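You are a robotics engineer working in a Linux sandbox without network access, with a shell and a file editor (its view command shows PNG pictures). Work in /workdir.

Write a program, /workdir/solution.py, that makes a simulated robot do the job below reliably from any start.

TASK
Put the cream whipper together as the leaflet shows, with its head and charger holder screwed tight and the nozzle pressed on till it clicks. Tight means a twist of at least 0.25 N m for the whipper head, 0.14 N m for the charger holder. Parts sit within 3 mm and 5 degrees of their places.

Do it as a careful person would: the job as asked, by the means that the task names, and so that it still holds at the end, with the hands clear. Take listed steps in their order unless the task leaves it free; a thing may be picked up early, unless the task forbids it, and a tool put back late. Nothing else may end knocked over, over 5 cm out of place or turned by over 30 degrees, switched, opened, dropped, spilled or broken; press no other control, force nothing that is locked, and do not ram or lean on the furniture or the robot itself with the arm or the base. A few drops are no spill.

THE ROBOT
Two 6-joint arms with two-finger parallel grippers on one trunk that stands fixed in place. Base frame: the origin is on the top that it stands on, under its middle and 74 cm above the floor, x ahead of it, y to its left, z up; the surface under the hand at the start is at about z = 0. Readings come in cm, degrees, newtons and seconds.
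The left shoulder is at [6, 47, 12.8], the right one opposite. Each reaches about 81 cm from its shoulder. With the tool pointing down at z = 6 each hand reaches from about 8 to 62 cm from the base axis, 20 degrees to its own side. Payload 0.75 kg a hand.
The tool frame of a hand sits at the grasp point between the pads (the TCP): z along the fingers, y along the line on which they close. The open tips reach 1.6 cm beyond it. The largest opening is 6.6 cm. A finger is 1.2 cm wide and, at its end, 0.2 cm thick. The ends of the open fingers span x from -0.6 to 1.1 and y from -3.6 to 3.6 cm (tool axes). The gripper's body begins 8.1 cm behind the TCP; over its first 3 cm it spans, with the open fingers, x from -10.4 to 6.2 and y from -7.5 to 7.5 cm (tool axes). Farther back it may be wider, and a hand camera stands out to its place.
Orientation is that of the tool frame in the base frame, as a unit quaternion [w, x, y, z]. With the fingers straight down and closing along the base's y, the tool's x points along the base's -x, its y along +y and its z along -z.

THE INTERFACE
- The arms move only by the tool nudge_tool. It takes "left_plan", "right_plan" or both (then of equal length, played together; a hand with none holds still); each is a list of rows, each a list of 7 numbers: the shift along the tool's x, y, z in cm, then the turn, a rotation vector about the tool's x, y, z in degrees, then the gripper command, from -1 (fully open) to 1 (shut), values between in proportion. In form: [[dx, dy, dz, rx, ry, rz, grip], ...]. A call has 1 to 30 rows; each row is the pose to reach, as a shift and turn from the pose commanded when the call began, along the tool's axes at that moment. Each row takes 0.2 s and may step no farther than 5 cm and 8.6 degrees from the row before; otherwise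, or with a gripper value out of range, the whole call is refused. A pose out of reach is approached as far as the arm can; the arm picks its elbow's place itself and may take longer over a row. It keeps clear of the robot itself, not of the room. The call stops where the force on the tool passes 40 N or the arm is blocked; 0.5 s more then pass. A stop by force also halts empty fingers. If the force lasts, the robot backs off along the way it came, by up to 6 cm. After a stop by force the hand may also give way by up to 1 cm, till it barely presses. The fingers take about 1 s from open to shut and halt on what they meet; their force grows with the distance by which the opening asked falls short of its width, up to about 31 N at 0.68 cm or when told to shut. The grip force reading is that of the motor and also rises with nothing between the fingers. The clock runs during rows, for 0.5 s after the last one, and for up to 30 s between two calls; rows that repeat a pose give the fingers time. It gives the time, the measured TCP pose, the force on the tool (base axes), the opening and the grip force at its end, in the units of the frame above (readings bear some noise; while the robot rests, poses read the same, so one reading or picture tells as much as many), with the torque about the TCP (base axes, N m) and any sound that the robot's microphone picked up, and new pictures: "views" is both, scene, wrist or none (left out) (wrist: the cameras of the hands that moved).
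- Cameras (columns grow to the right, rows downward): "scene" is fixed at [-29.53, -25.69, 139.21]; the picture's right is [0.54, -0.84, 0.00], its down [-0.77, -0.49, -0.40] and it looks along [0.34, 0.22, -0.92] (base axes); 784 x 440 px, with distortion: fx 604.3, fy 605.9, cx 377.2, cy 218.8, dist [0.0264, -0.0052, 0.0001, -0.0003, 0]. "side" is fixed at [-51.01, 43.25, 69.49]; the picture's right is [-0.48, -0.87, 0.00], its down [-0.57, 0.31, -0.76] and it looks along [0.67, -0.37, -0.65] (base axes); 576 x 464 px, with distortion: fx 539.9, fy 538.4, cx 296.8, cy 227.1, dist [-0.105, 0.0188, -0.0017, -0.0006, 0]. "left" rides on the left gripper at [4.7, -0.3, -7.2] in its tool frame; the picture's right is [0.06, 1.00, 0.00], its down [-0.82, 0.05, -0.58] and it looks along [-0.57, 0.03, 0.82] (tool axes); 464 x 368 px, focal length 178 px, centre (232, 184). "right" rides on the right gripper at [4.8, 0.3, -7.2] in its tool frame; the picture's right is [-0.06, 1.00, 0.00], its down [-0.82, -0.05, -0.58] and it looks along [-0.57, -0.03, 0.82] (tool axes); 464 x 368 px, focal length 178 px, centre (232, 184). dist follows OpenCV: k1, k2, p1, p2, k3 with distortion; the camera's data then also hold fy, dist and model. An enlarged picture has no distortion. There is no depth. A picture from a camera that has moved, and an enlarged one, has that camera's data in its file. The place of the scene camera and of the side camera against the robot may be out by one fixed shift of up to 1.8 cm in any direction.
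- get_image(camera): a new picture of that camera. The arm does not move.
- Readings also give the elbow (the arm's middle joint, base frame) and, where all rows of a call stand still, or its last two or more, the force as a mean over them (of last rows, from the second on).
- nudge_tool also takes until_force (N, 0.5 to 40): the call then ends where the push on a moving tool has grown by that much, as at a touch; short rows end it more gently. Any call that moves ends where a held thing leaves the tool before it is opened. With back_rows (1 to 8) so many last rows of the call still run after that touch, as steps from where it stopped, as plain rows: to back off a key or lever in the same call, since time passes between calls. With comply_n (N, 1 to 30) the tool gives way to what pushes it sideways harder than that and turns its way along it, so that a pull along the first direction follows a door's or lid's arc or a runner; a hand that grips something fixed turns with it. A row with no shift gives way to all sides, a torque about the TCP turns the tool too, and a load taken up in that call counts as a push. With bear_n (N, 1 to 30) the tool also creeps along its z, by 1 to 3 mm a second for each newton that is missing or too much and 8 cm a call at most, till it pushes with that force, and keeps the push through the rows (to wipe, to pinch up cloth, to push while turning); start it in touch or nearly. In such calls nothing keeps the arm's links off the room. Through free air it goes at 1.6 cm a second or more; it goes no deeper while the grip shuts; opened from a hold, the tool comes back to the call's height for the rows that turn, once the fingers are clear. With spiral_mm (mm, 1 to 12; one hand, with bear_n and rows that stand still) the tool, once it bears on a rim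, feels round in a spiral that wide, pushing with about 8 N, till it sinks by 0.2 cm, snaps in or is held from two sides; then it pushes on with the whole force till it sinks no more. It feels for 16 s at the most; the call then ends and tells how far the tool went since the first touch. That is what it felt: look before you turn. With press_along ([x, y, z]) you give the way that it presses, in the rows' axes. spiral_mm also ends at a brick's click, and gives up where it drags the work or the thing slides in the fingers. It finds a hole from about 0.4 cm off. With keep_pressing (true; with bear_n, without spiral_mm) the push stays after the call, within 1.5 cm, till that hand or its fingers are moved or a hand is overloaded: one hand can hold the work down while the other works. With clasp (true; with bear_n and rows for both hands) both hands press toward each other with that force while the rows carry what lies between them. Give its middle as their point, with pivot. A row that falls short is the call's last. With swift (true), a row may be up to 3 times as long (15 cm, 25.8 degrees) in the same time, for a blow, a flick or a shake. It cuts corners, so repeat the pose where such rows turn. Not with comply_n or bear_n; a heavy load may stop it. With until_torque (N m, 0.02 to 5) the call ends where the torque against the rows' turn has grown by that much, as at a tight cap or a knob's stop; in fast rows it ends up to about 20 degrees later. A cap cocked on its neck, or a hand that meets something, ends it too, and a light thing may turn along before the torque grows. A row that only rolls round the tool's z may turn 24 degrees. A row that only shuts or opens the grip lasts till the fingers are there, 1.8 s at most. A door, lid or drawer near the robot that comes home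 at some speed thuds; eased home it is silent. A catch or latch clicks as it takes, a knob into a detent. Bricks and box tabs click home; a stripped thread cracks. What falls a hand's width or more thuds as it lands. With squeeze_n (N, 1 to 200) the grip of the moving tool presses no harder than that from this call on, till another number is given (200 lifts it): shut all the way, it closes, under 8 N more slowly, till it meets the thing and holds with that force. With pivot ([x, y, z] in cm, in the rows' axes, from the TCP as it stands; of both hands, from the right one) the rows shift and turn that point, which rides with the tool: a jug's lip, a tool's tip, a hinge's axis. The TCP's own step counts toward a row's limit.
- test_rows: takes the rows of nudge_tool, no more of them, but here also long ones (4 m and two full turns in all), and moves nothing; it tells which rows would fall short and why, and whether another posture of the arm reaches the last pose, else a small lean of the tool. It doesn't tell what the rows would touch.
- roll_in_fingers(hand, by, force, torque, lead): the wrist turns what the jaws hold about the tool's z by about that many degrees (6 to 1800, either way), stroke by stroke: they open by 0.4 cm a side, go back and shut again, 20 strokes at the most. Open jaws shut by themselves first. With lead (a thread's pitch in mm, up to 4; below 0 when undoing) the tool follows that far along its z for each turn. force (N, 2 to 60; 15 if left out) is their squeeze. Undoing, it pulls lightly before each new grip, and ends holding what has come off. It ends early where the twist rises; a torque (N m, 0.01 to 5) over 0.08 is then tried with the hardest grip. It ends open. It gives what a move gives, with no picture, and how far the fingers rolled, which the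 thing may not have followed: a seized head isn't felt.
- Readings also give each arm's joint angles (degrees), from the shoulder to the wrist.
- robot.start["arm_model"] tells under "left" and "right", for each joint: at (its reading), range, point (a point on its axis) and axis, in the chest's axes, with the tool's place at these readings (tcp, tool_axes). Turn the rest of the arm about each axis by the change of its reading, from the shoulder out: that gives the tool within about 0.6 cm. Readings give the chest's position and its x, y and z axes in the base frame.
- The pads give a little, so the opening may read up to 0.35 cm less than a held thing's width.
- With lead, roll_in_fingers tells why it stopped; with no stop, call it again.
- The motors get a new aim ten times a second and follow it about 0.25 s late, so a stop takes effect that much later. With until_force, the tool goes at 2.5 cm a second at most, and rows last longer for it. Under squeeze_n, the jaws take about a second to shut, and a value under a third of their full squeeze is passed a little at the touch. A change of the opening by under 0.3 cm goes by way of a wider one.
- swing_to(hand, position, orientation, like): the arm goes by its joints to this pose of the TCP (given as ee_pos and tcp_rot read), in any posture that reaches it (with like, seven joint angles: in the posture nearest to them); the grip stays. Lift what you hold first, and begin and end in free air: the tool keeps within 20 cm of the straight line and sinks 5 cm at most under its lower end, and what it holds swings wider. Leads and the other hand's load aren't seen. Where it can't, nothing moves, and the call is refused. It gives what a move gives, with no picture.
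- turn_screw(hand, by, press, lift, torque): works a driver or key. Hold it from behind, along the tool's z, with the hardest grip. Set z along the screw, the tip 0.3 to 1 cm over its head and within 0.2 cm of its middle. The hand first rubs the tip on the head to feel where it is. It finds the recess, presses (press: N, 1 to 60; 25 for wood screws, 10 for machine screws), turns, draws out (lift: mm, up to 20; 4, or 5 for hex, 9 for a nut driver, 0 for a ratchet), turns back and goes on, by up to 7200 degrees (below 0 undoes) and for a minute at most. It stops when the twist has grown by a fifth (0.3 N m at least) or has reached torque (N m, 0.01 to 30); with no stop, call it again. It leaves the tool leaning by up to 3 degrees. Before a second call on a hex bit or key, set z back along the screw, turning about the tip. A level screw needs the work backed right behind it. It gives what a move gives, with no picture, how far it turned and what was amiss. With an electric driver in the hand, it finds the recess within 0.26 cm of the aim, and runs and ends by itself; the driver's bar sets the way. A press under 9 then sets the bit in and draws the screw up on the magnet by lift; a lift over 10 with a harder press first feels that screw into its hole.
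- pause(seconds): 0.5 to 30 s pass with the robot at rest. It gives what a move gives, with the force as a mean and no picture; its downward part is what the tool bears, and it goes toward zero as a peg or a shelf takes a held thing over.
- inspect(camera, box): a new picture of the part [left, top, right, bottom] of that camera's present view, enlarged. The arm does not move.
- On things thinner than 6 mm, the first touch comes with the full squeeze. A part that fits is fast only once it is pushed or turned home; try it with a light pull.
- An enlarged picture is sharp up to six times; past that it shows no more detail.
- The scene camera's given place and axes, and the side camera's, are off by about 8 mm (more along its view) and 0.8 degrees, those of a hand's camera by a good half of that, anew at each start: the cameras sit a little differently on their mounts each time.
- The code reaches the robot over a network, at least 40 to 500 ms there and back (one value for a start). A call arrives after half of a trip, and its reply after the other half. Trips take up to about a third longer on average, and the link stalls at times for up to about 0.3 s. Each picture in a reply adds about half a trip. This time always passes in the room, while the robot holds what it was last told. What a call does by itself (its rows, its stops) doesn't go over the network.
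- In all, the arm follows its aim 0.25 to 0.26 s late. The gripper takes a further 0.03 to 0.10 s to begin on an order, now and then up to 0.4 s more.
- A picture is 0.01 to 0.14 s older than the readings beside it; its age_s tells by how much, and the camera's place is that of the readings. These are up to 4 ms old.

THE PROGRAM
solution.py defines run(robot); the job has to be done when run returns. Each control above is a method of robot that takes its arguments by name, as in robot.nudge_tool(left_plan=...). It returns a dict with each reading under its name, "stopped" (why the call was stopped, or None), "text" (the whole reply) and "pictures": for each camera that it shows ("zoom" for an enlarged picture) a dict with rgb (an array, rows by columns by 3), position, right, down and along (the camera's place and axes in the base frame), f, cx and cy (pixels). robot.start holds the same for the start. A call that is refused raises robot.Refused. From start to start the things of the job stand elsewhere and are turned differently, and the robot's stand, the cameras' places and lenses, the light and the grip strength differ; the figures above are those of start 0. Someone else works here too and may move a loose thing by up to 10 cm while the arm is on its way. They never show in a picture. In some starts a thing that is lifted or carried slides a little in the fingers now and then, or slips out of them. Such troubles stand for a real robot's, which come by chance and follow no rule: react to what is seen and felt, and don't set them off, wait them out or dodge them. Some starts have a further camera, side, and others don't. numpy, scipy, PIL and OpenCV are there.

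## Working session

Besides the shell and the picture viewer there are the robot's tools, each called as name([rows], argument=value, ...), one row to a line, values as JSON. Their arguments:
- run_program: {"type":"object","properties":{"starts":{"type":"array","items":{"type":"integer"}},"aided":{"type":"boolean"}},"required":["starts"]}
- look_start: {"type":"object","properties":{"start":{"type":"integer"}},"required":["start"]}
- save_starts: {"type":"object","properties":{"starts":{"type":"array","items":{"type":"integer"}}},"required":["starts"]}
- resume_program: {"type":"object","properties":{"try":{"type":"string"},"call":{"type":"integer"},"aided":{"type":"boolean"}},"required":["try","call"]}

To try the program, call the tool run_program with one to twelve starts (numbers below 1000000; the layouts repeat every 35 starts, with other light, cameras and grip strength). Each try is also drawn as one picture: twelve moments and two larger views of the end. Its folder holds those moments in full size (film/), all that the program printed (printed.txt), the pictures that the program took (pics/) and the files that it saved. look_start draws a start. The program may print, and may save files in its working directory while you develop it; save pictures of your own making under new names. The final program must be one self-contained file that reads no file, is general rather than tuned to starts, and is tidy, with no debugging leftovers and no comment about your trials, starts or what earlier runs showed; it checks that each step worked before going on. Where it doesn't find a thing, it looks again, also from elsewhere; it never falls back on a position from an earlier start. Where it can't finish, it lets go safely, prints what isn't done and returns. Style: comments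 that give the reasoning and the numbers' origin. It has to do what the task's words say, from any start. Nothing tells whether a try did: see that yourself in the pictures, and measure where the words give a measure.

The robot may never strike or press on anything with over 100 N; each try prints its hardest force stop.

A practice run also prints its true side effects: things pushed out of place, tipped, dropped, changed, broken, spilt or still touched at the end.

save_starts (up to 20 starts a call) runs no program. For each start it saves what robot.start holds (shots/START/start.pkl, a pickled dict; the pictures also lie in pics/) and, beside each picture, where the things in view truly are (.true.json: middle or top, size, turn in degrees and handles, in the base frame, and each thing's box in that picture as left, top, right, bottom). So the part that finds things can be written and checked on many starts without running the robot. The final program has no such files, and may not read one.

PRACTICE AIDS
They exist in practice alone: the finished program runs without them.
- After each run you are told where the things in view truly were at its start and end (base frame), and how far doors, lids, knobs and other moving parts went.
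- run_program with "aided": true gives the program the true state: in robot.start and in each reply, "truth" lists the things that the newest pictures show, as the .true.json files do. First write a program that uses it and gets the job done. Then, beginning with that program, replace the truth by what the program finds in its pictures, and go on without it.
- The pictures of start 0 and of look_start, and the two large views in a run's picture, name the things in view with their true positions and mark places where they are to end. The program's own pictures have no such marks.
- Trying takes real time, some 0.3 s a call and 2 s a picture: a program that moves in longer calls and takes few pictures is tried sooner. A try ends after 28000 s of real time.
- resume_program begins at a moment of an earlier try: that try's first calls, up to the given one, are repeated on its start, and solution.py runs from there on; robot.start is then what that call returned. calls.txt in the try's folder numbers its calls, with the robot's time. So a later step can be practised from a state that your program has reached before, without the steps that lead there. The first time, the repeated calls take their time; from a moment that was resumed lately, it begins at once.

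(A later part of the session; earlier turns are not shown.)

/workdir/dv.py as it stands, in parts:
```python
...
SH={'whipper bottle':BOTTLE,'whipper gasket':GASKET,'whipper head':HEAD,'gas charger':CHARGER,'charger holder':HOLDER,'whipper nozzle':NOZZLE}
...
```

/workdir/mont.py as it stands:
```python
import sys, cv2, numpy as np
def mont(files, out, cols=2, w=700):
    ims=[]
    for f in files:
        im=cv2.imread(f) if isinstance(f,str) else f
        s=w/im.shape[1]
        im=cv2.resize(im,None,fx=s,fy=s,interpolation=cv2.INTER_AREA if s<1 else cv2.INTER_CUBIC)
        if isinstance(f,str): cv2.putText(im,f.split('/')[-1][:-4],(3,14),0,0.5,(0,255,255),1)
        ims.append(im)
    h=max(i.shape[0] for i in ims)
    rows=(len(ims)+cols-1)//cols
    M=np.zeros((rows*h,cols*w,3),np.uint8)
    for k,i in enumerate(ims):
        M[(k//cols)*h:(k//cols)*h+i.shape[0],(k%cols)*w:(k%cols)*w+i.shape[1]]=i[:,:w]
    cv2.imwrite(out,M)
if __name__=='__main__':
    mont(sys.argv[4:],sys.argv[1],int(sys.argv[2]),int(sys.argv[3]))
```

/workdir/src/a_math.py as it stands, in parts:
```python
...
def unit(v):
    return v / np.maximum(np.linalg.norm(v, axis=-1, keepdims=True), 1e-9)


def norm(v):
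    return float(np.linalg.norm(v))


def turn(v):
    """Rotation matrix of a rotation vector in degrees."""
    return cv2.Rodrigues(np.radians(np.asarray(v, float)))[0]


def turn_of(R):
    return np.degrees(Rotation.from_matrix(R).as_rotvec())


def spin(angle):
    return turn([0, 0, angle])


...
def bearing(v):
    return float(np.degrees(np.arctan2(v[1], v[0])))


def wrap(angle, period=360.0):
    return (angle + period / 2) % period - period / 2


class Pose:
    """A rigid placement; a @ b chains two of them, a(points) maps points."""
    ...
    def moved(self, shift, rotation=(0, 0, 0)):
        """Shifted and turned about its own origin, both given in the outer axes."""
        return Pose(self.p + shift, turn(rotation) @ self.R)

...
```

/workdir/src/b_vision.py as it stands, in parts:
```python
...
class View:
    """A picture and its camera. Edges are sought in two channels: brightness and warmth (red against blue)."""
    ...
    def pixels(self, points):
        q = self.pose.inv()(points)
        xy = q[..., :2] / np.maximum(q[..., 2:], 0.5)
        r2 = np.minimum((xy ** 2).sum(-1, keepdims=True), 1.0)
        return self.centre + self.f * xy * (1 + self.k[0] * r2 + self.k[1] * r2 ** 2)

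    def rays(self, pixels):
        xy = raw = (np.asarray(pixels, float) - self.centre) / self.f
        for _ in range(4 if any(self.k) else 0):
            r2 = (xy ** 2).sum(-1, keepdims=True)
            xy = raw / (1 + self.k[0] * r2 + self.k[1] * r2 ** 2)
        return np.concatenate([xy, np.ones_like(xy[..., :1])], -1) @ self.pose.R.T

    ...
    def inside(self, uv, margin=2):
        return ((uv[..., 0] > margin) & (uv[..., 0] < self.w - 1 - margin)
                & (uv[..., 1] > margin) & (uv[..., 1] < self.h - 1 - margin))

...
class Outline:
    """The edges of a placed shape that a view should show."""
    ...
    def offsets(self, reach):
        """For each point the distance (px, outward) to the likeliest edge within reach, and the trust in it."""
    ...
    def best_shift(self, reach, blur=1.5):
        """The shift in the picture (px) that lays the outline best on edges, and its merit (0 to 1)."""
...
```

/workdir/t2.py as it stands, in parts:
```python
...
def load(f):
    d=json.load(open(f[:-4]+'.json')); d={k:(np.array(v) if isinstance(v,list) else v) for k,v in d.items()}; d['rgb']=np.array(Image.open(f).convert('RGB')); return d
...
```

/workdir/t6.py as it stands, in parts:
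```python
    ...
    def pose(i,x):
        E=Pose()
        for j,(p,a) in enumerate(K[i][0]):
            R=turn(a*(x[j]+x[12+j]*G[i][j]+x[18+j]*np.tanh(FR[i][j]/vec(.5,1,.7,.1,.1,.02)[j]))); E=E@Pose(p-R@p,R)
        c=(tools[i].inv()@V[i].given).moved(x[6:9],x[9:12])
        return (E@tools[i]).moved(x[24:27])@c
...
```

```bash
cd /workdir
cat > src/d_kin.py <<'EOF'


# ---------------------------------------------------------------- arm geometry

# Lengths and joint ranges as in robot.start["arm_model"]. Angles here are: waist, shoulder, elbow, forearm roll,
# wrist pitch, wrist roll, all right-handed (the left arm's readings mirror the three rolls).
SHOULDER = {"left": vec(6, 47, 12.8), "right": vec(6, -47, 12.8)}
UPPER, FORE, HAND = vec(6, 0, 30), 30.0, 19.97
LOWEST, HIGHEST = vec(-175, -104, 2, -175, -105, -175), vec(175, 70, 178, 175, 126, 175)


def pitch(angle):
    return turn([0, angle, 0])


def links(side, a):
    """Elbow point, wrist point and tool pose for joint angles a."""
    R = spin(a[0]) @ pitch(a[1])
    elbow = SHOULDER[side] + R @ UPPER
    R = R @ pitch(a[2])
    wrist = elbow + FORE * R[:, 2]
    R = R @ spin(a[3]) @ pitch(a[4]) @ spin(a[5])
    return elbow, wrist, Pose(wrist + HAND * R[:, 2], R)


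def joints(side, tool, roll=0.0):
    """Joint angles (elbow up, wrist roll nearest to roll) that give this tool pose, or None if too far."""
    w = tool.p - HAND * tool.axis - SHOULDER[side]
    d, upper = norm(w), norm(UPPER)
    if not 8 < d < upper + FORE - 0.01:
        return None
    sight = np.degrees(np.arctan2(np.hypot(w[0], w[1]), w[2]))
    arm = sight - np.degrees(np.arccos((d * d + upper ** 2 - FORE ** 2) / (2 * d * upper)))
    fore = sight + np.degrees(np.arccos((d * d + FORE ** 2 - upper ** 2) / (2 * d * FORE)))
    shoulder = arm - bearing(UPPER[::-2])
    M = (spin(bearing(w)) @ pitch(fore)).T @ tool.R
    bend = np.degrees(np.arccos(np.clip(M[2, 2], -1, 1)))
    twist = bearing(M[:, 2])
    last = bearing(((spin(twist) @ pitch(bend)).T @ M)[:, 0])
    return vec(bearing(w), shoulder, fore - shoulder, twist, bend, roll + wrap(last - roll))
EOF
cat > src/x_exp.py <<'EOF'
import pickle
np.set_printoptions(precision=2, suppress=True, linewidth=170)
def q2R(q): return Rotation.from_quat([q[1], q[2], q[3], q[0]]).as_matrix()
class X:
    def __init__(s,robot,h):
        s.r=robot; s.h=h; s.s=robot.start; s.grip=-1; s.cmd=s.read(); s.log=[('start',robot.start)]
    def read(s): return Pose(s.s[s.h+'_ee_pos'],q2R(s.s[s.h+'_tcp_rot']))
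    def q(s): return joints(s.h,s.read())
    def rows(s,poses,**k):
        rows=[]
        for P in poses:
            d=s.cmd.inv()@P; rows.append([*map(float,d.p),*map(float,turn_of(d.R)),float(s.grip)])
        s.s=s.r.nudge_tool(**{s.h+'_plan':rows},**k); s.cmd=poses[-1]; return s.s
    def to(s,P,step=3,hold=0,**k):
        d=P.p-s.cmd.p; w=turn_of(P.R@s.cmd.R.T); n=int(max(1,np.ceil(norm(d)/step),np.ceil(norm(w)/8)))
        return s.rows([s.cmd.moved(d*i/n,w*i/n) for i in range(1,n+1)]+[P]*hold,**k)
    def F(s): return s.s[s.h+'_force'],s.s[s.h+'_wrist_torque']
    def save(s): pickle.dump(s.log,open('log.pkl','wb'))
def down(az): return spin(az)@pitch(180)
EOF
cat > src/e3.py <<'EOF'
def run(robot):
    x=X(robot,'right'); h='right'
    print(x.q(), x.s['right_joint angles'])
    x.to(Pose([22,-30,20],down(45)))
    for g in (-1,-.4,.2,.7,1):
        x.grip=g; r=x.to(x.cmd,hold=3,views='wrist'); x.log.append(('f',r)); x.log.append(('fz',robot.inspect(camera=h,box=[132,100,332,260]))); print(g,r['right_gripper_width'],r['right_finger_force'])
    x.grip=-1
    x.to(Pose([20,-12,22],down(68)))
    a0=joints(h,x.cmd); print('lag',a0-x.q(),x.F())
    sc=vec(1,1,1,2,2,2)
    for d in list(np.arange(1,6)*.2)+list(1-np.arange(1,11)*.2)+list(-1+np.arange(1,6)*.2):
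        a=a0+d*sc; x.to(links(h,a)[2]); print(round(d,1),'q',x.q()-a0,'lag',a-x.q(),x.F())
    for i in range(3):
        x.s=robot.pause(seconds=2); print('pause lag',a-x.q(),x.F())
    for amp in (.6,.6,1.):
        x.rows([links(h,a0+sc*amp*(-.8)**i)[2] for i in range(14)]+[links(h,a0)[2]]); print('dither',a0-x.q(),x.read().p-x.cmd.p,x.F())
    for P in ([20,-25,10],[20,-25,25],[20,-4,25],[20,-4,12],[20,-4,25]):
        x.to(Pose(P,down(68))); a=joints(h,x.cmd); print(P,'lag',a-x.q(),x.read().p-x.cmd.p,x.F())
        x.rows([links(h,a+sc*.7*(-.8)**i)[2] for i in range(14)]+[links(h,a)[2]]); print('  dither',a-x.q(),x.read().p-x.cmd.p,x.F())
    x.save()
EOF
cat > mk.sh <<'EOF'
#!/bin/bash
cd /workdir; cat src/[a-d]_*.py src/x_exp.py "$@" > solution.py
EOF
chmod +x mk.sh; ./mk.sh src/e3.py
```

```text
(no output)
```

run_program(starts=[6], aided=true)

```text
start 6: the program ran to its end; ended at 77 s after 48 calls; force stops 0; side effects: none; picture: runs/005_start6/film.png
truly, at the start (base frame, cm): whipper bottle middle [14.6, -20.1, 6.7], turned -94.0 degrees; whipper gasket middle [23.6, -13.4, 0.6], turned 18.0 degrees; gas charger middle [9.3, 6.2, 3.3], turned -153.0 degrees; whipper head middle [-2.4, -19.5, 2.2], turned 170.0 degrees; charger holder middle [4.7, -10.9, 3.6], turned -18.0 degrees; whipper nozzle middle [24.1, -1.0, 2.2], turned -99.0 degrees; espresso cup middle [51.0, 21.0, 2.8], turned -90.0 degrees
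truly, at the end (base frame, cm): whipper bottle middle [14.5, -20.2, 6.7], turned -95.0 degrees; whipper gasket middle [23.6, -13.4, 0.6], turned 18.0 degrees; gas charger middle [9.3, 6.2, 3.3], turned -153.0 degrees; whipper head middle [-2.4, -19.5, 2.2], turned 170.0 degrees; charger holder middle [4.7, -10.9, 3.6], turned -18.0 degrees; whipper nozzle middle [24.1, -1.0, 2.2], turned -99.0 degrees; charger block middle [19.0, 10.0, 1.6], turned -84.0 degrees; leaflet middle [45.6, -13.0, 13.3], turned -87.0 degrees; espresso cup middle [51.0, 21.0, 2.8], turned -90.0 degrees
.3, 1.7, -3.0], [-0.2, 0.1, -0.01])
-1.0 q [-0.69  0.33 -0.55 -2.43 -1.62 -1.75] lag [-0.31 -1.33 -0.45  0.43 -0.38 -0.25] ([1.7, 1.9, -2.6], [-0.15, 0.17, -0.06])
-0.8 q [-0.72  0.3  -0.6  -2.55 -1.73 -1.78] lag [-0.08 -1.1  -0.2   0.95  0.13  0.18] ([1.8, 3.5, -0.9], [-0.12, -0.01, 0.02])
-0.6 q [-0.53  0.22 -0.53 -2.15 -1.3  -1.13] lag [-0.07 -0.82 -0.07  0.95  0.1  -0.07] ([1.7, 3.6, 0.6], [0.03, -0.12, -0.01])
-0.4 q [-0.24  0.23 -0.52 -1.84 -0.81 -0.85] lag [-0.16 -0.63  0.12  1.04  0.01  0.05] ([1.5, 3.4, 1.6], [0.14, -0.17, 0.01])
-0.2 q [-0.03  0.24 -0.37 -1.5  -0.66 -0.14] lag [-0.17 -0.44  0.17  1.1   0.26 -0.26] ([1.5, 4.2, 3.1], [0.02, -0.11, 0.01])
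0.0 q [ 0.15  0.16 -0.26 -1.11 -0.12  0.08] lag [-0.15 -0.16  0.26  1.11  0.12 -0.08] ([0.9, 1.6, 3.5], [0.12, -0.18, 0.01])
pause lag [-0.16 -0.23  0.16  1.05  0.18 -0.1 ] ([0.5, 0.9, 2.1], [0.13, -0.11, 0.06])
pause lag [-0.19 -0.29  0.14  1.08  0.1  -0.13] ([1.3, 1.3, 1.6], [0.07, -0.14, 0.0])
pause lag [-0.13 -0.28  0.03  0.86  0.09 -0.  ] ([0.8, 0.7, 1.2], [0.13, -0.12, 0.01])
dither [-0.34 -0.48 -0.05  0.85 -0.05 -0.12] [ 0.08  0.01 -0.34] ([-0.6, -0.2, -0.4], [-0.01, -0.11, -0.03])
dither [-0.23 -0.48 -0.19  0.75 -0.26 -0.26] [ 0.07 -0.12 -0.41] ([-2.5, -6.4, -3.6], [0.2, -0.16, -0.01])
dither [-0.26 -0.68 -0.05  0.84 -0.27 -0.3 ] [ 0.11 -0.05 -0.47] ([0.3, -0.4, 0.3], [-0.06, -0.08, -0.01])
[20, -25, 10] lag [-0.09 -0.75  0.56  0.61 -0.55 -0.63] [ 0.18  0.   -0.08] ([4.1, 6.6, 1.2], [-0.09, 0.18, -0.06])
  dither [ 0.02 -0.35  0.15  0.94 -0.16 -0.52] [ 0.26 -0.15 -0.09] ([1.3, 1.0, -0.8], [0.16, -0.02, -0.05])
[20, -25, 25] lag [-0.33 -0.83 -0.61  0.93  0.15 -0.31] [ 0.16 -0.07 -0.69] ([0.5, 0.9, -3.9], [0.08, -0.12, 0.0])
  dither [-0.53 -0.47 -0.32  0.76 -0.04 -0.25] [ 0.01 -0.03 -0.38] ([0.4, 0.4, -0.7], [-0.08, 0.1, -0.04])
[20, -4, 25] lag [-0.24 -0.11 -0.75  0.76  0.14  0.14] [ 0.03 -0.13 -0.47] ([-2.8, -10.8, -6.4], [0.16, -0.01, 0.04])
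  dither [-0.26 -0.86  0.17  0.96 -0.34 -0.08] [ 0.15  0.06 -0.59] ([-1.0, -5.5, -4.7], [0.13, -0.15, -0.01])
[20, -4, 12] lag [-0.24 -0.36  0.68  0.88 -0.7  -0.19] [0.13 0.03 0.06] ([-0.1, 0.8, 4.0], [-0.13, -0.02, 0.02])
  dither [-0.03 -0.8  -0.01  0.82 -0.4  -0.24] [ 0.19 -0.23 -0.63] ([-1.0, -2.5, 0.6], [-0.03, -0.06, 0.04])
[20, -4, 25] lag [-0.04 -0.46 -0.74  0.79  0.15 -0.16] [ 0.22 -0.11 -0.74] ([-2.5, -9.6, -5.8], [0.1, -0.12, -0.06])
  dither [-0.24 -0.62 -0.09  0.85 -0.09 -0.09] [ 0.12  0.04 -0.53] ([-1.4, -3.7, -2.7], [0.15, -0.07, 0.0])
```

```bash
cd /workdir; R=$(ls -d runs/*|tail -1); echo $R; cat $R/printed.txt; python3 mont.py v/a.png 3 520 $(ls $R/pics/*_right.png | tail -n +2|sed -n '1p;3p;4p') $(ls $R/pics/*zoom.png|sed -n '1p;3p;4p')
```

```text
runs/005_start6
[ -2.48 -13.46  83.37   0.09 110.9   -2.45] [-2.5, -13.3, 0.0, 83.2, 0.1, 110.9, -2.5]
-1 6.6 0.1
-0.4 4.59 0.1
0.2 2.59 0.0
0.7 1.03 0.0
1 0.0 24.0
lag [ 0.03  0.06 -0.78  0.69  0.12 -0.16] ([-3.3, -7.0, -4.2], [0.12, -0.13, -0.03])
0.2 q [ 0.26  0.31  0.48 -0.62  0.33  0.45] lag [-0.06 -0.11 -0.28  1.02  0.07 -0.05] ([-2.9, -6.2, -2.4], [0.16, -0.17, 0.02])
0.4 q [ 0.39  0.32  0.56 -0.04  0.67  0.57] lag [ 0.01  0.08 -0.16  0.84  0.13  0.23] ([-0.8, -1.6, 0.6], [0.18, -0.16, -0.02])
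0.6 q [0.69 0.61 0.52 0.28 1.06 1.37] lag [-0.09 -0.01  0.08  0.92  0.14 -0.17] ([-0.1, -1.3, 2.1], [0.18, -0.15, 0.05])
0.8 q [0.9  0.89 0.62 0.57 1.45 1.73] lag [-0.1  -0.09  0.18  1.03  0.15 -0.13] ([0.3, 0.1, 2.6], [0.11, -0.12, 0.02])
1.0 q [0.96 1.09 0.83 1.28 1.82 2.2 ] lag [ 0.04 -0.09  0.17  0.72  0.18 -0.2 ] ([1.0, 0.7, 2.6], [0.19, -0.16, 0.03])
0.8 q [1.05 1.11 0.84 0.87 1.8  2.13] lag [-0.25 -0.31 -0.04  0.73 -0.2  -0.53] ([-0.2, -0.3, 0.9], [-0.12, 0.15, 0.0])
0.6 q [1.05 1.19 0.72 0.63 1.72 1.72] lag [-0.45 -0.59 -0.12  0.57 -0.52 -0.52] ([-1.5, -3.1, -2.5], [-0.14, 0.15, -0.01])
0.4 q [0.69 1.16 0.77 0.43 1.27 1.27] lag [-0.29 -0.76 -0.37  0.37 -0.47 -0.47] ([-1.9, -2.9, -2.7], [-0.13, 0.18, -0.03])
0.2 q [ 0.66  1.17  0.62 -0.23  0.88  0.69] lag [-0.46 -0.97 -0.42  0.63 -0.48 -0.29] ([-1.4, -2.9, -4.5], [-0.14, 0.12, -0.04])
0.0 q [ 0.52  1.13  0.56 -0.57  0.1   0.56] lag [-0.52 -1.13 -0.56  0.57 -0.1  -0.56] ([1.1, 3.4, -2.2], [-0.16, 0.17, -0.02])
-0.2 q [ 0.23  1.12  0.33 -1.   -0.08  0.28] lag [-0.43 -1.32 -0.53  0.6  -0.32 -0.68] ([0.5, 1.8, -2.7], [-0.14, 0.19, -0.01])
-0.4 q [ 0.01  1.15 -0.34 -1.46 -0.11 -0.51] lag [-0.41 -1.55 -0.06  0.66 -0.69 -0.29] ([1.9, 3.1, -1.8], [-0.16, 0.15, 0.01])
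-0.6 q [-0.13  0.9  -0.34 -1.81 -0.59 -0.73] lag [-0.47 -1.5  -0.26  0.61 -0.61 -0.47] ([1.2, 2.6, -1.9], [-0.13, 0.16, 0.0])
-0.8 q [-0.32  0.69 -0.38 -2.32 -1.12 -1.48] lag [-0.48 -1.49 -0.42  0.72 -0.48 -0.12] ([-0.3, 1.7, -3.0], [-0.2, 0.1, -0.01])
-1.0 q [-0.69  0.33 -0.55 -2.43 -1.62 -1.75] lag [-0.31 -1.33 -0.45  0.43 -0.38 -0.25] ([1.7, 1.9, -2.6], [-0.15, 0.17, -0.06])
-0.8 q [-0.72  0.3  -0.6  -2.55 -1.73 -1.78] lag [-0.08 -1.1  -0.2   0.95  0.13  0.18] ([1.8, 3.5, -0.9], [-0.12, -0.01, 0.02])
-0.6 q [-0.53  0.22 -0.53 -2.15 -1.3  -1.13] lag [-0.07 -0.82 -0.07  0.95  0.1  -0.07] ([1.7, 3.6, 0.6], [0.03, -0.12, -0.01])
-0.4 q [-0.24  0.23 -0.52 -1.84 -0.81 -0.85] lag [-0.16 -0.63  0.12  1.04  0.01  0.05] ([1.5, 3.4, 1.6], [0.14, -0.17, 0.01])
-0.2 q [-0.03  0.24 -0.37 -1.5  -0.66 -0.14] lag [-0.17 -0.44  0.17  1.1   0.26 -0.26] ([1.5, 4.2, 3.1], [0.02, -0.11, 0.01])
0.0 q [ 0.15  0.16 -0.26 -1.11 -0.12  0.08] lag [-0.15 -0.16  0.26  1.11  0.12 -0.08] ([0.9, 1.6, 3.5], [0.12, -0.18, 0.01])
pause lag [-0.16 -0.23  0.16  1.05  0.18 -0.1 ] ([0.5, 0.9, 2.1], [0.13, -0.11, 0.06])
pause lag [-0.19 -0.29  0.14  1.08  0.1  -0.13] ([1.3, 1.3, 1.6], [0.07, -0.14, 0.0])
pause lag [-0.13 -0.28  0.03  0.86  0.09 -0.  ] ([0.8, 0.7, 1.2], [0.13, -0.12, 0.01])
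dither [-0.34 -0.48 -0.05  0.85 -0.05 -0.12] [ 0.08  0.01 -0.34] ([-0.6, -0.2, -0.4], [-0.01, -0.11, -0.03])
dither [-0.23 -0.48 -0.19  0.75 -0.26 -0.26] [ 0.07 -0.12 -0.41] ([-2.5, -6.4, -3.6], [0.2, -0.16, -0.01])
dither [-0.26 -0.68 -0.05  0.84 -0.27 -0.3 ] [ 0.11 -0.05 -0.47] ([0.3, -0.4, 0.3], [-0.06, -0.08, -0.01])
[20, -25, 10] lag [-0.09 -0.75  0.56  0.61 -0.55 -0.63] [ 0.18  0.   -0.08] ([4.1, 6.6, 1.2], [-0.09, 0.18, -0.06])
  dither [ 0.02 -0.35  0.15  0.94 -0.16 -0.52] [ 0.26 -0.15 -0.09] ([1.3, 1.0, -0.8], [0.16, -0.02, -0.05])
[20, -25, 25] lag [-0.33 -0.83 -0.61  0.93  0.15 -0.31] [ 0.16 -0.07 -0.69] ([0.5, 0.9, -3.9], [0.08, -0.12, 0.0])
  dither [-0.53 -0.47 -0.32  0.76 -0.04 -0.25] [ 0.01 -0.03 -0.38] ([0.4, 0.4, -0.7], [-0.08, 0.1, -0.04])
[20, -4, 25] lag [-0.24 -0.11 -0.75  0.76  0.14  0.14] [ 0.03 -0.13 -0.47] ([-2.8, -10.8, -6.4], [0.16, -0.01, 0.04])
  dither [-0.26 -0.86  0.17  0.96 -0.34 -0.08] [ 0.15  0.06 -0.59] ([-1.0, -5.5, -4.7], [0.13, -0.15, -0.01])
[20, -4, 12] lag [-0.24 -0.36  0.68  0.88 -0.7  -0.19] [0.13 0.03 0.06] ([-0.1, 0.8, 4.0], [-0.13, -0.02, 0.02])
  dither [-0.03 -0.8  -0.01  0.82 -0.4  -0.24] [ 0.19 -0.23 -0.63] ([-1.0, -2.5, 0.6], [-0.03, -0.06, 0.04])
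[20, -4, 25] lag [-0.04 -0.46 -0.74  0.79  0.15 -0.16] [ 0.22 -0.11 -0.74] ([-2.5, -9.6, -5.8], [0.1, -0.12, -0.06])
  dither [-0.24 -0.62 -0.09  0.85 -0.09 -0.09] [ 0.12  0.04 -0.53] ([-1.4, -3.7, -2.7], [0.15, -0.07, 0.0])
```

View /workdir/v/a.png

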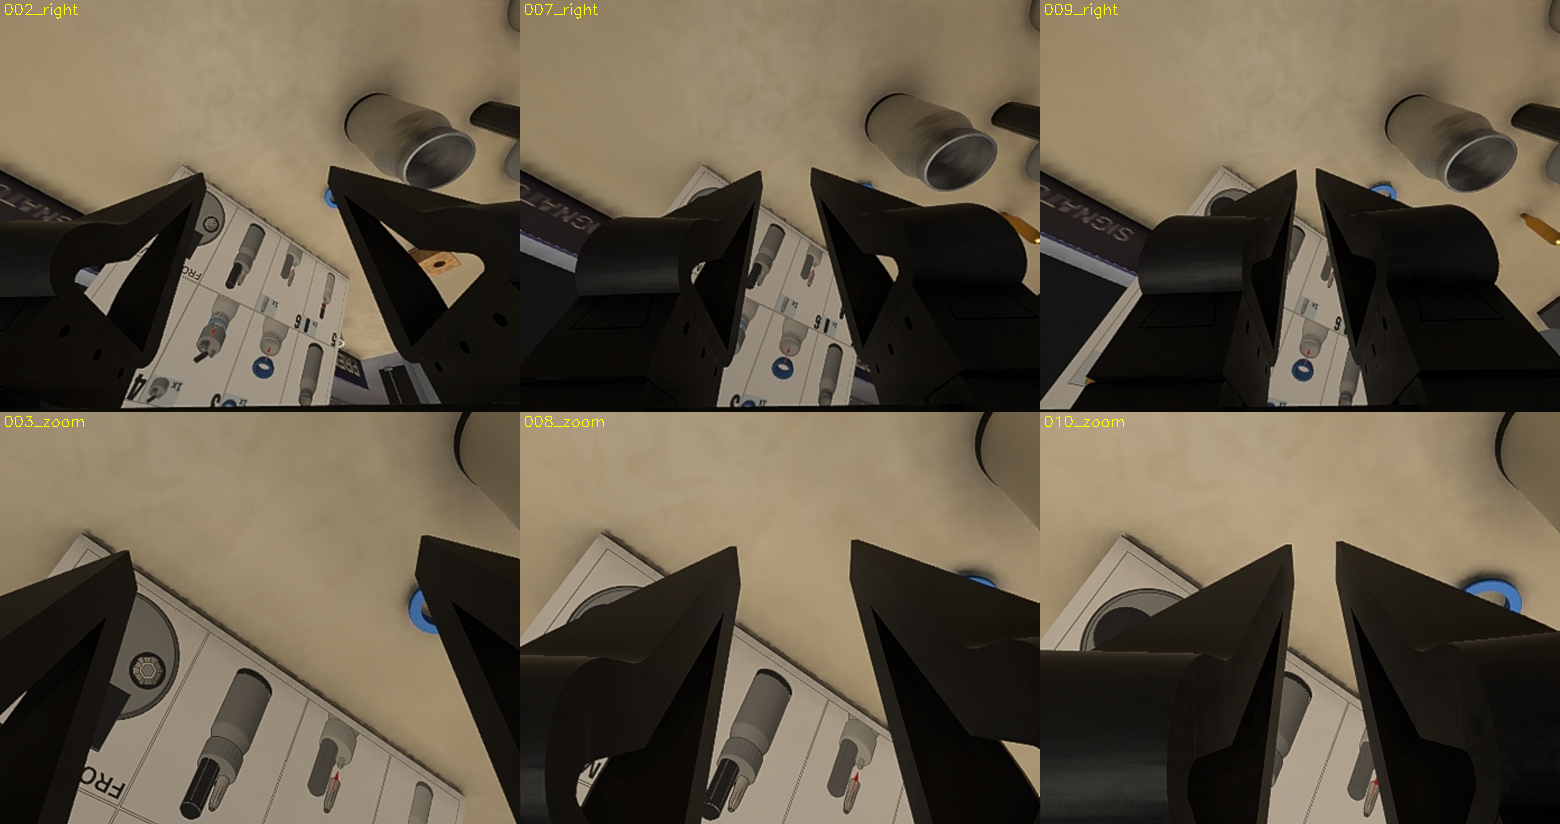

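```bash
cd /workdir
cat > t7.py <<'EOF'
from dv import *
L=pickle.load(open('runs/005_start6/log.pkl','rb')); h='right'
F=[r for t,r in L if t=='f']; Z=[r for t,r in L if t=='fz']
he=vec(0.41,-0.32,-0.39,0.04,0.28,0)
def view(r,p):
    v=View(p); v.pose=(Pose(r[h+'_ee_pos'],q2R(r[h+'_tcp_rot'])).inv()@v.given).moved(he[:3],he[3:]); return v
W=[6.6,4.62,2.64,0.99]
def tri(obs):
    A=[];b=[]
    for v,u,s,w in obs:
        d=unit(v.rays(vec(*u))); o=v.pose.p-vec(0,s*w/2,0)
        if s<0: d=d*(1,-1,1); o=o*(1,-1,1)
        M=np.eye(3)-np.outer(d,d); A.append(M); b.append(M@o)
    x,res,_,_=np.linalg.lstsq(np.concatenate(A),np.concatenate(b),rcond=None); return x,np.sqrt(res/len(obs))
k=464/520
def P(pic,x,y): return ((x-520*pic)*k-.5,(y%412)*k-.5)
vz=[view(F[i],Z[i]['pictures']['zoom']) for i in (0,2,3)]; vw=[view(F[i],F[i]['pictures'][h]) for i in (0,2,3)]; w=[6.6,2.64,.99]
print(vz[0].pose.p,vz[0].pose.R)
def feat(name,V,l,r): print(name,tri([(V[i],P(i,*l[i]),-1,w[i]) for i in range(3) if l[i]]+[(V[i],P(i,*r[i]),1,w[i]) for i in range(3) if r[i]]))
feat('A',vz,[(129,551),(737,547),(1292,545)],[(422,535),(851,541),(1336,542)])
feat('B',vz,[(137,590),(741,584),(1294,582)],[(416,574),(850,578),(1336,579)])
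feat('C',vw,[(156,360),(722,358),(1274,356)],[(400,345),(826+20,350),(1354,350)])
feat('D',vz,[None,(608,657),(1195,655)],[None,(985,640),(1455,644)])
feat('hole',vz,[(108,617),(724,612),(1282,611)],[(451,600),(871,606),(1350,608)])
ims=[]
for v in vz[:1]+vz[2:]:
    ims.append(np.clip(255*(v.rgb[...,::-1]/140.)**.6,0,255).astype('u1'))
mont(ims,'v/a.png',2,780)
EOF
python3 t7.py
```

```text
[ 5.2  -0.07 -7.54] [[-0.06 -0.82 -0.57]
 [ 1.   -0.05 -0.04]
 [ 0.   -0.57  0.82]]
A (array([ 0.84, -0.01,  2.04]), array([0.04]))
B (array([-0.11, -0.01,  2.01]), array([0.06]))
C (array([-2.45,  0.73, -4.95]), array([0.26]))
D (array([ 1.33,  1.29, -2.5 ]), array([0.08]))
hole (array([0.14, 0.19, 0.38]), array([0.05]))
```

View /workdir/v/a.png

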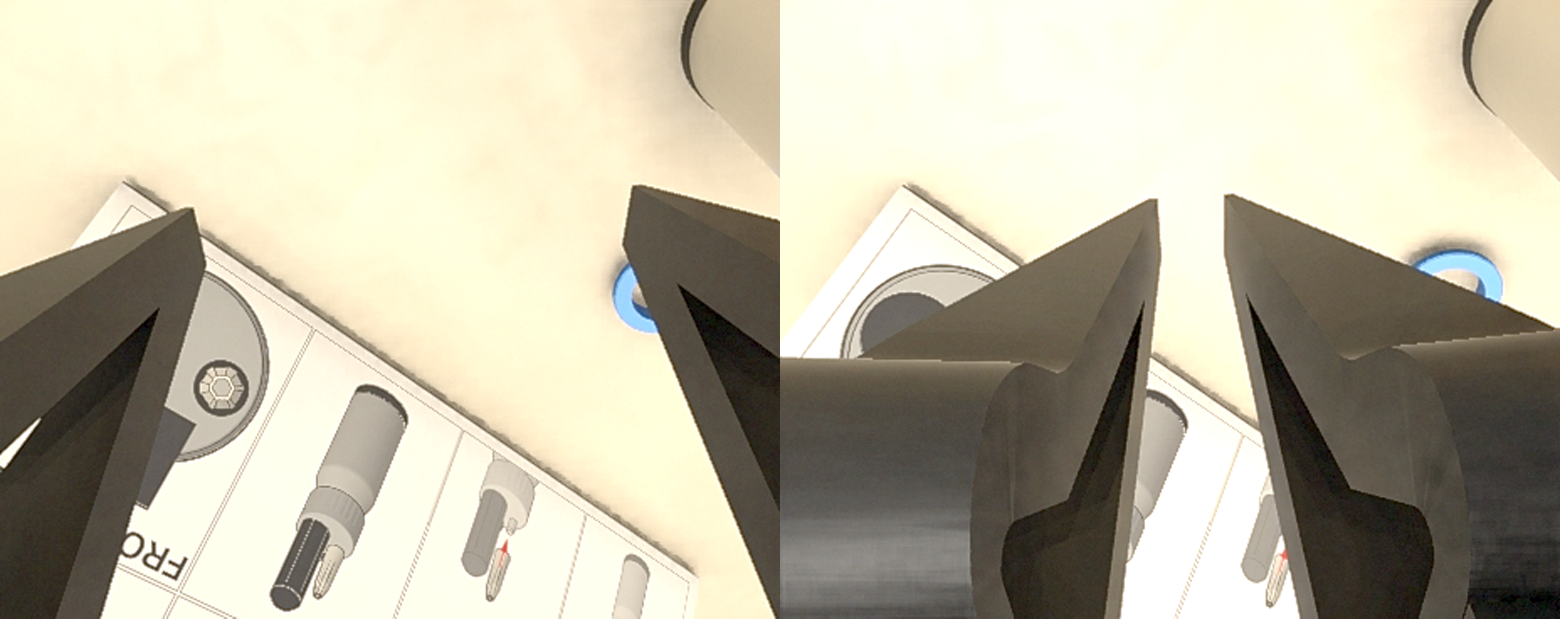

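```bash
cd /workdir
cat > t8.py <<'EOF'
from dv import *
h='right'
L=pickle.load(open('runs/004_start6/log.pkl','rb'))
A=[];b=[];rr=[]
for t,r in L:
    if t[0]=='w':
        T=Pose(r[h+'_ee_pos'],q2R(r[h+'_tcp_rot'])); g=View(r['pictures'][h]).given
        A.append(np.c_[T.R,np.eye(3)]); b.append(g.p-T.p); rr.append(turn_of((T.inv()@g).R))
A=np.concatenate(A);b=np.concatenate(b); x=np.linalg.lstsq(A,b,rcond=1e-2)[0]; print(x,(A@x-b).std(),np.std(rr,0))
for t,r in L:
    if t[0]=='w': w=r
    if t[0]=='z': print(View(r['pictures']['zoom']).given.p-View(w['pictures'][h]).given.p,end=' ')
L=pickle.load(open('runs/005_start6/log.pkl','rb'))
F=[r for t,r in L if t=='f']; Z=[r for t,r in L if t=='fz']
he=vec(0.39,-0.32,-0.83,0.04,0.28,0)
def view(r,p):
    v=View(p); v.pose=(Pose(r[h+'_ee_pos'],q2R(r[h+'_tcp_rot'])).inv()@v.given).moved(he[:3],he[3:]); return v
V=[view(F[i],Z[i]['pictures']['zoom']) for i in range(4)]; W=[6.6,4.62,2.64,.99]
def meas(a,b,reach,dy=0):
    out=[]
    for v,w in zip(V,W):
        for s in(-1,1):
            P=(a+(b-a)*np.linspace(0.05,.95,20)[:,None]+[0,w/2,0])*[1,s,1]+[0,dy,0]
            o=Outline.__new__(Outline); o.view=v; o.uv=v.pixels(P); t=unit(o.uv[-1]-o.uv[0]); n=vec(t[1],-t[0])
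            if n@(o.uv.mean(0)-v.pixels(vec(.3,s*(w/2+.4),0)))<0: n=-n
            o.normal=np.tile(n,(20,1)); o.cue=np.tile(vec(1,0),(20,1)); e,wt=o.offsets(reach); out.append((v,w,s,o.uv+e[:,None]*n,wt*v.inside(o.uv),n))
    return out
for name,a,b in (('top',vec(.84,.2,1.4),vec(1.15,1.2,-1)),('tip',vec(.82,0,1.6),vec(-.13,0,1.58)),('inner',vec(-.2,0,1.4),vec(-1.0,.25,-1))):
    k=[0,1] if name!='tip' else [1,2]; dy=0
    for reach in (14,8,4,2):
        M=meas(a,b,reach,dy)
        def upd(x):
            a2=a.copy();b2=b.copy();a2[k]+=x[:2];b2[k]+=x[2:4];return a2,b2
        def res(x):
            a2,b2=upd(x); o=[]
            for v,w,s,u,wt,n in M:
                p=v.pixels((np.array([a2,b2])+[0,w/2,0])*[1,s,1]+[0,dy+x[4],0]); t=unit(p[1]-p[0]); o.append(((u-p[0])@vec(t[1],-t[0]))*wt)
            return np.concatenate(o)
        r=least_squares(res,np.zeros(5),loss='cauchy'); a,b=upd(r.x); dy+=r.x[4]
    print(name,a.round(3).tolist(),b.round(3).tolist(),dy,np.median(abs(r.fun)))
EOF
python3 t8.py
```

```text
[ 4.76  0.29 -3.59  0.01 -0.07  3.58] 0.023274342127401194 [0.08 0.09 0.05]
[0. 0. 0.] [ 0.    0.   -0.01] [ 0.    0.   -0.01] [-0.01  0.   -0.01] [ 0.    0.   -0.01] [0. 0. 0.] [0. 0. 0.] [ 0.   -0.01 -0.01] [0. 0. 0.] [0. 0. 0.] [0. 0. 0.] [ 0.   -0.01  0.  ] top [0.829, 0.313, 1.4] [1.319, 1.355, -1.0] -0.0579928995970492 0.36691393024734203
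tip [0.82, -0.008, 1.629] [-0.13, -0.008, 1.625] -0.046200488466804156 0.3383539515962928
inner [-0.266, 0.014, 1.4] [-1.151, 0.261, -1.0] -0.0554360871537493 0.2916592330601312
```

```bash
cd /workdir; cat >> src/d_kin.py <<'EOF'


def hinges(side, a):
    """A point on each joint's axis and the axis' direction."""
    elbow, wrist, tool = links(side, a)
    across = spin(a[0])[:, 1]
    fore = unit(wrist - elbow)
    points = [SHOULDER[side], SHOULDER[side], elbow, wrist, wrist, wrist]
    return np.array(points), np.array([UP, across, across, fore, turn(fore * a[3]) @ across, tool.axis])
EOF
cat > t9.py <<'EOF'
from dv import *
import re
a0=joints('right',Pose([20,-12,22],spin(68)@pitch(180))); P,Ax=hinges('right',a0); tcp=vec(20,-12,22)
D=[]
for l in open('runs/005_start6/printed.txt'):
    if ' q [' in l:
        n=[float(x) for x in re.findall(r'-?\d+\.\d*',l)]; D.append(n[7:])
D=np.array(D); lag=D[:,:6]; tau=np.array([[(np.cross(tcp-p,d[6:9])/100+d[9:12])@a for p,a in zip(P,Ax)] for d in D])
for j in range(6): print(j,np.polyfit(lag[:,j],tau[:,j],1),1/np.polyfit(tau[:,j],lag[:,j],1)[0],np.corrcoef(lag[:,j],tau[:,j])[0,1],tau[:,j].min(),tau[:,j].max())
EOF
python3 t9.py
```

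```text
0 [-0.25 -0.08] -3.129180447916033 -0.2854501482605645 -0.38900000000000007 0.33299999999999996
1 [-1.65 -0.91] -2.1324279447771537 -0.8789707280143502 -1.3302099854974931 1.5753278318912016
2 [-3.49 -0.5 ] -6.2538452407008975 -0.7472878008543041 -1.89890835896936 2.180068415823881
3 [-0.43  0.33] -0.9224338046793366 -0.6807513593441309 -0.21190889505284277 0.2564654242073793
4 [-0.71 -0.23] -5.71376500066023 -0.3525622568591478 -0.9494231250316305 1.1529749269277876
5 [-0.03 -0.01] -0.3617178276269177 -0.28244760650659173 -0.05000000000000012 0.05999999999999993
```

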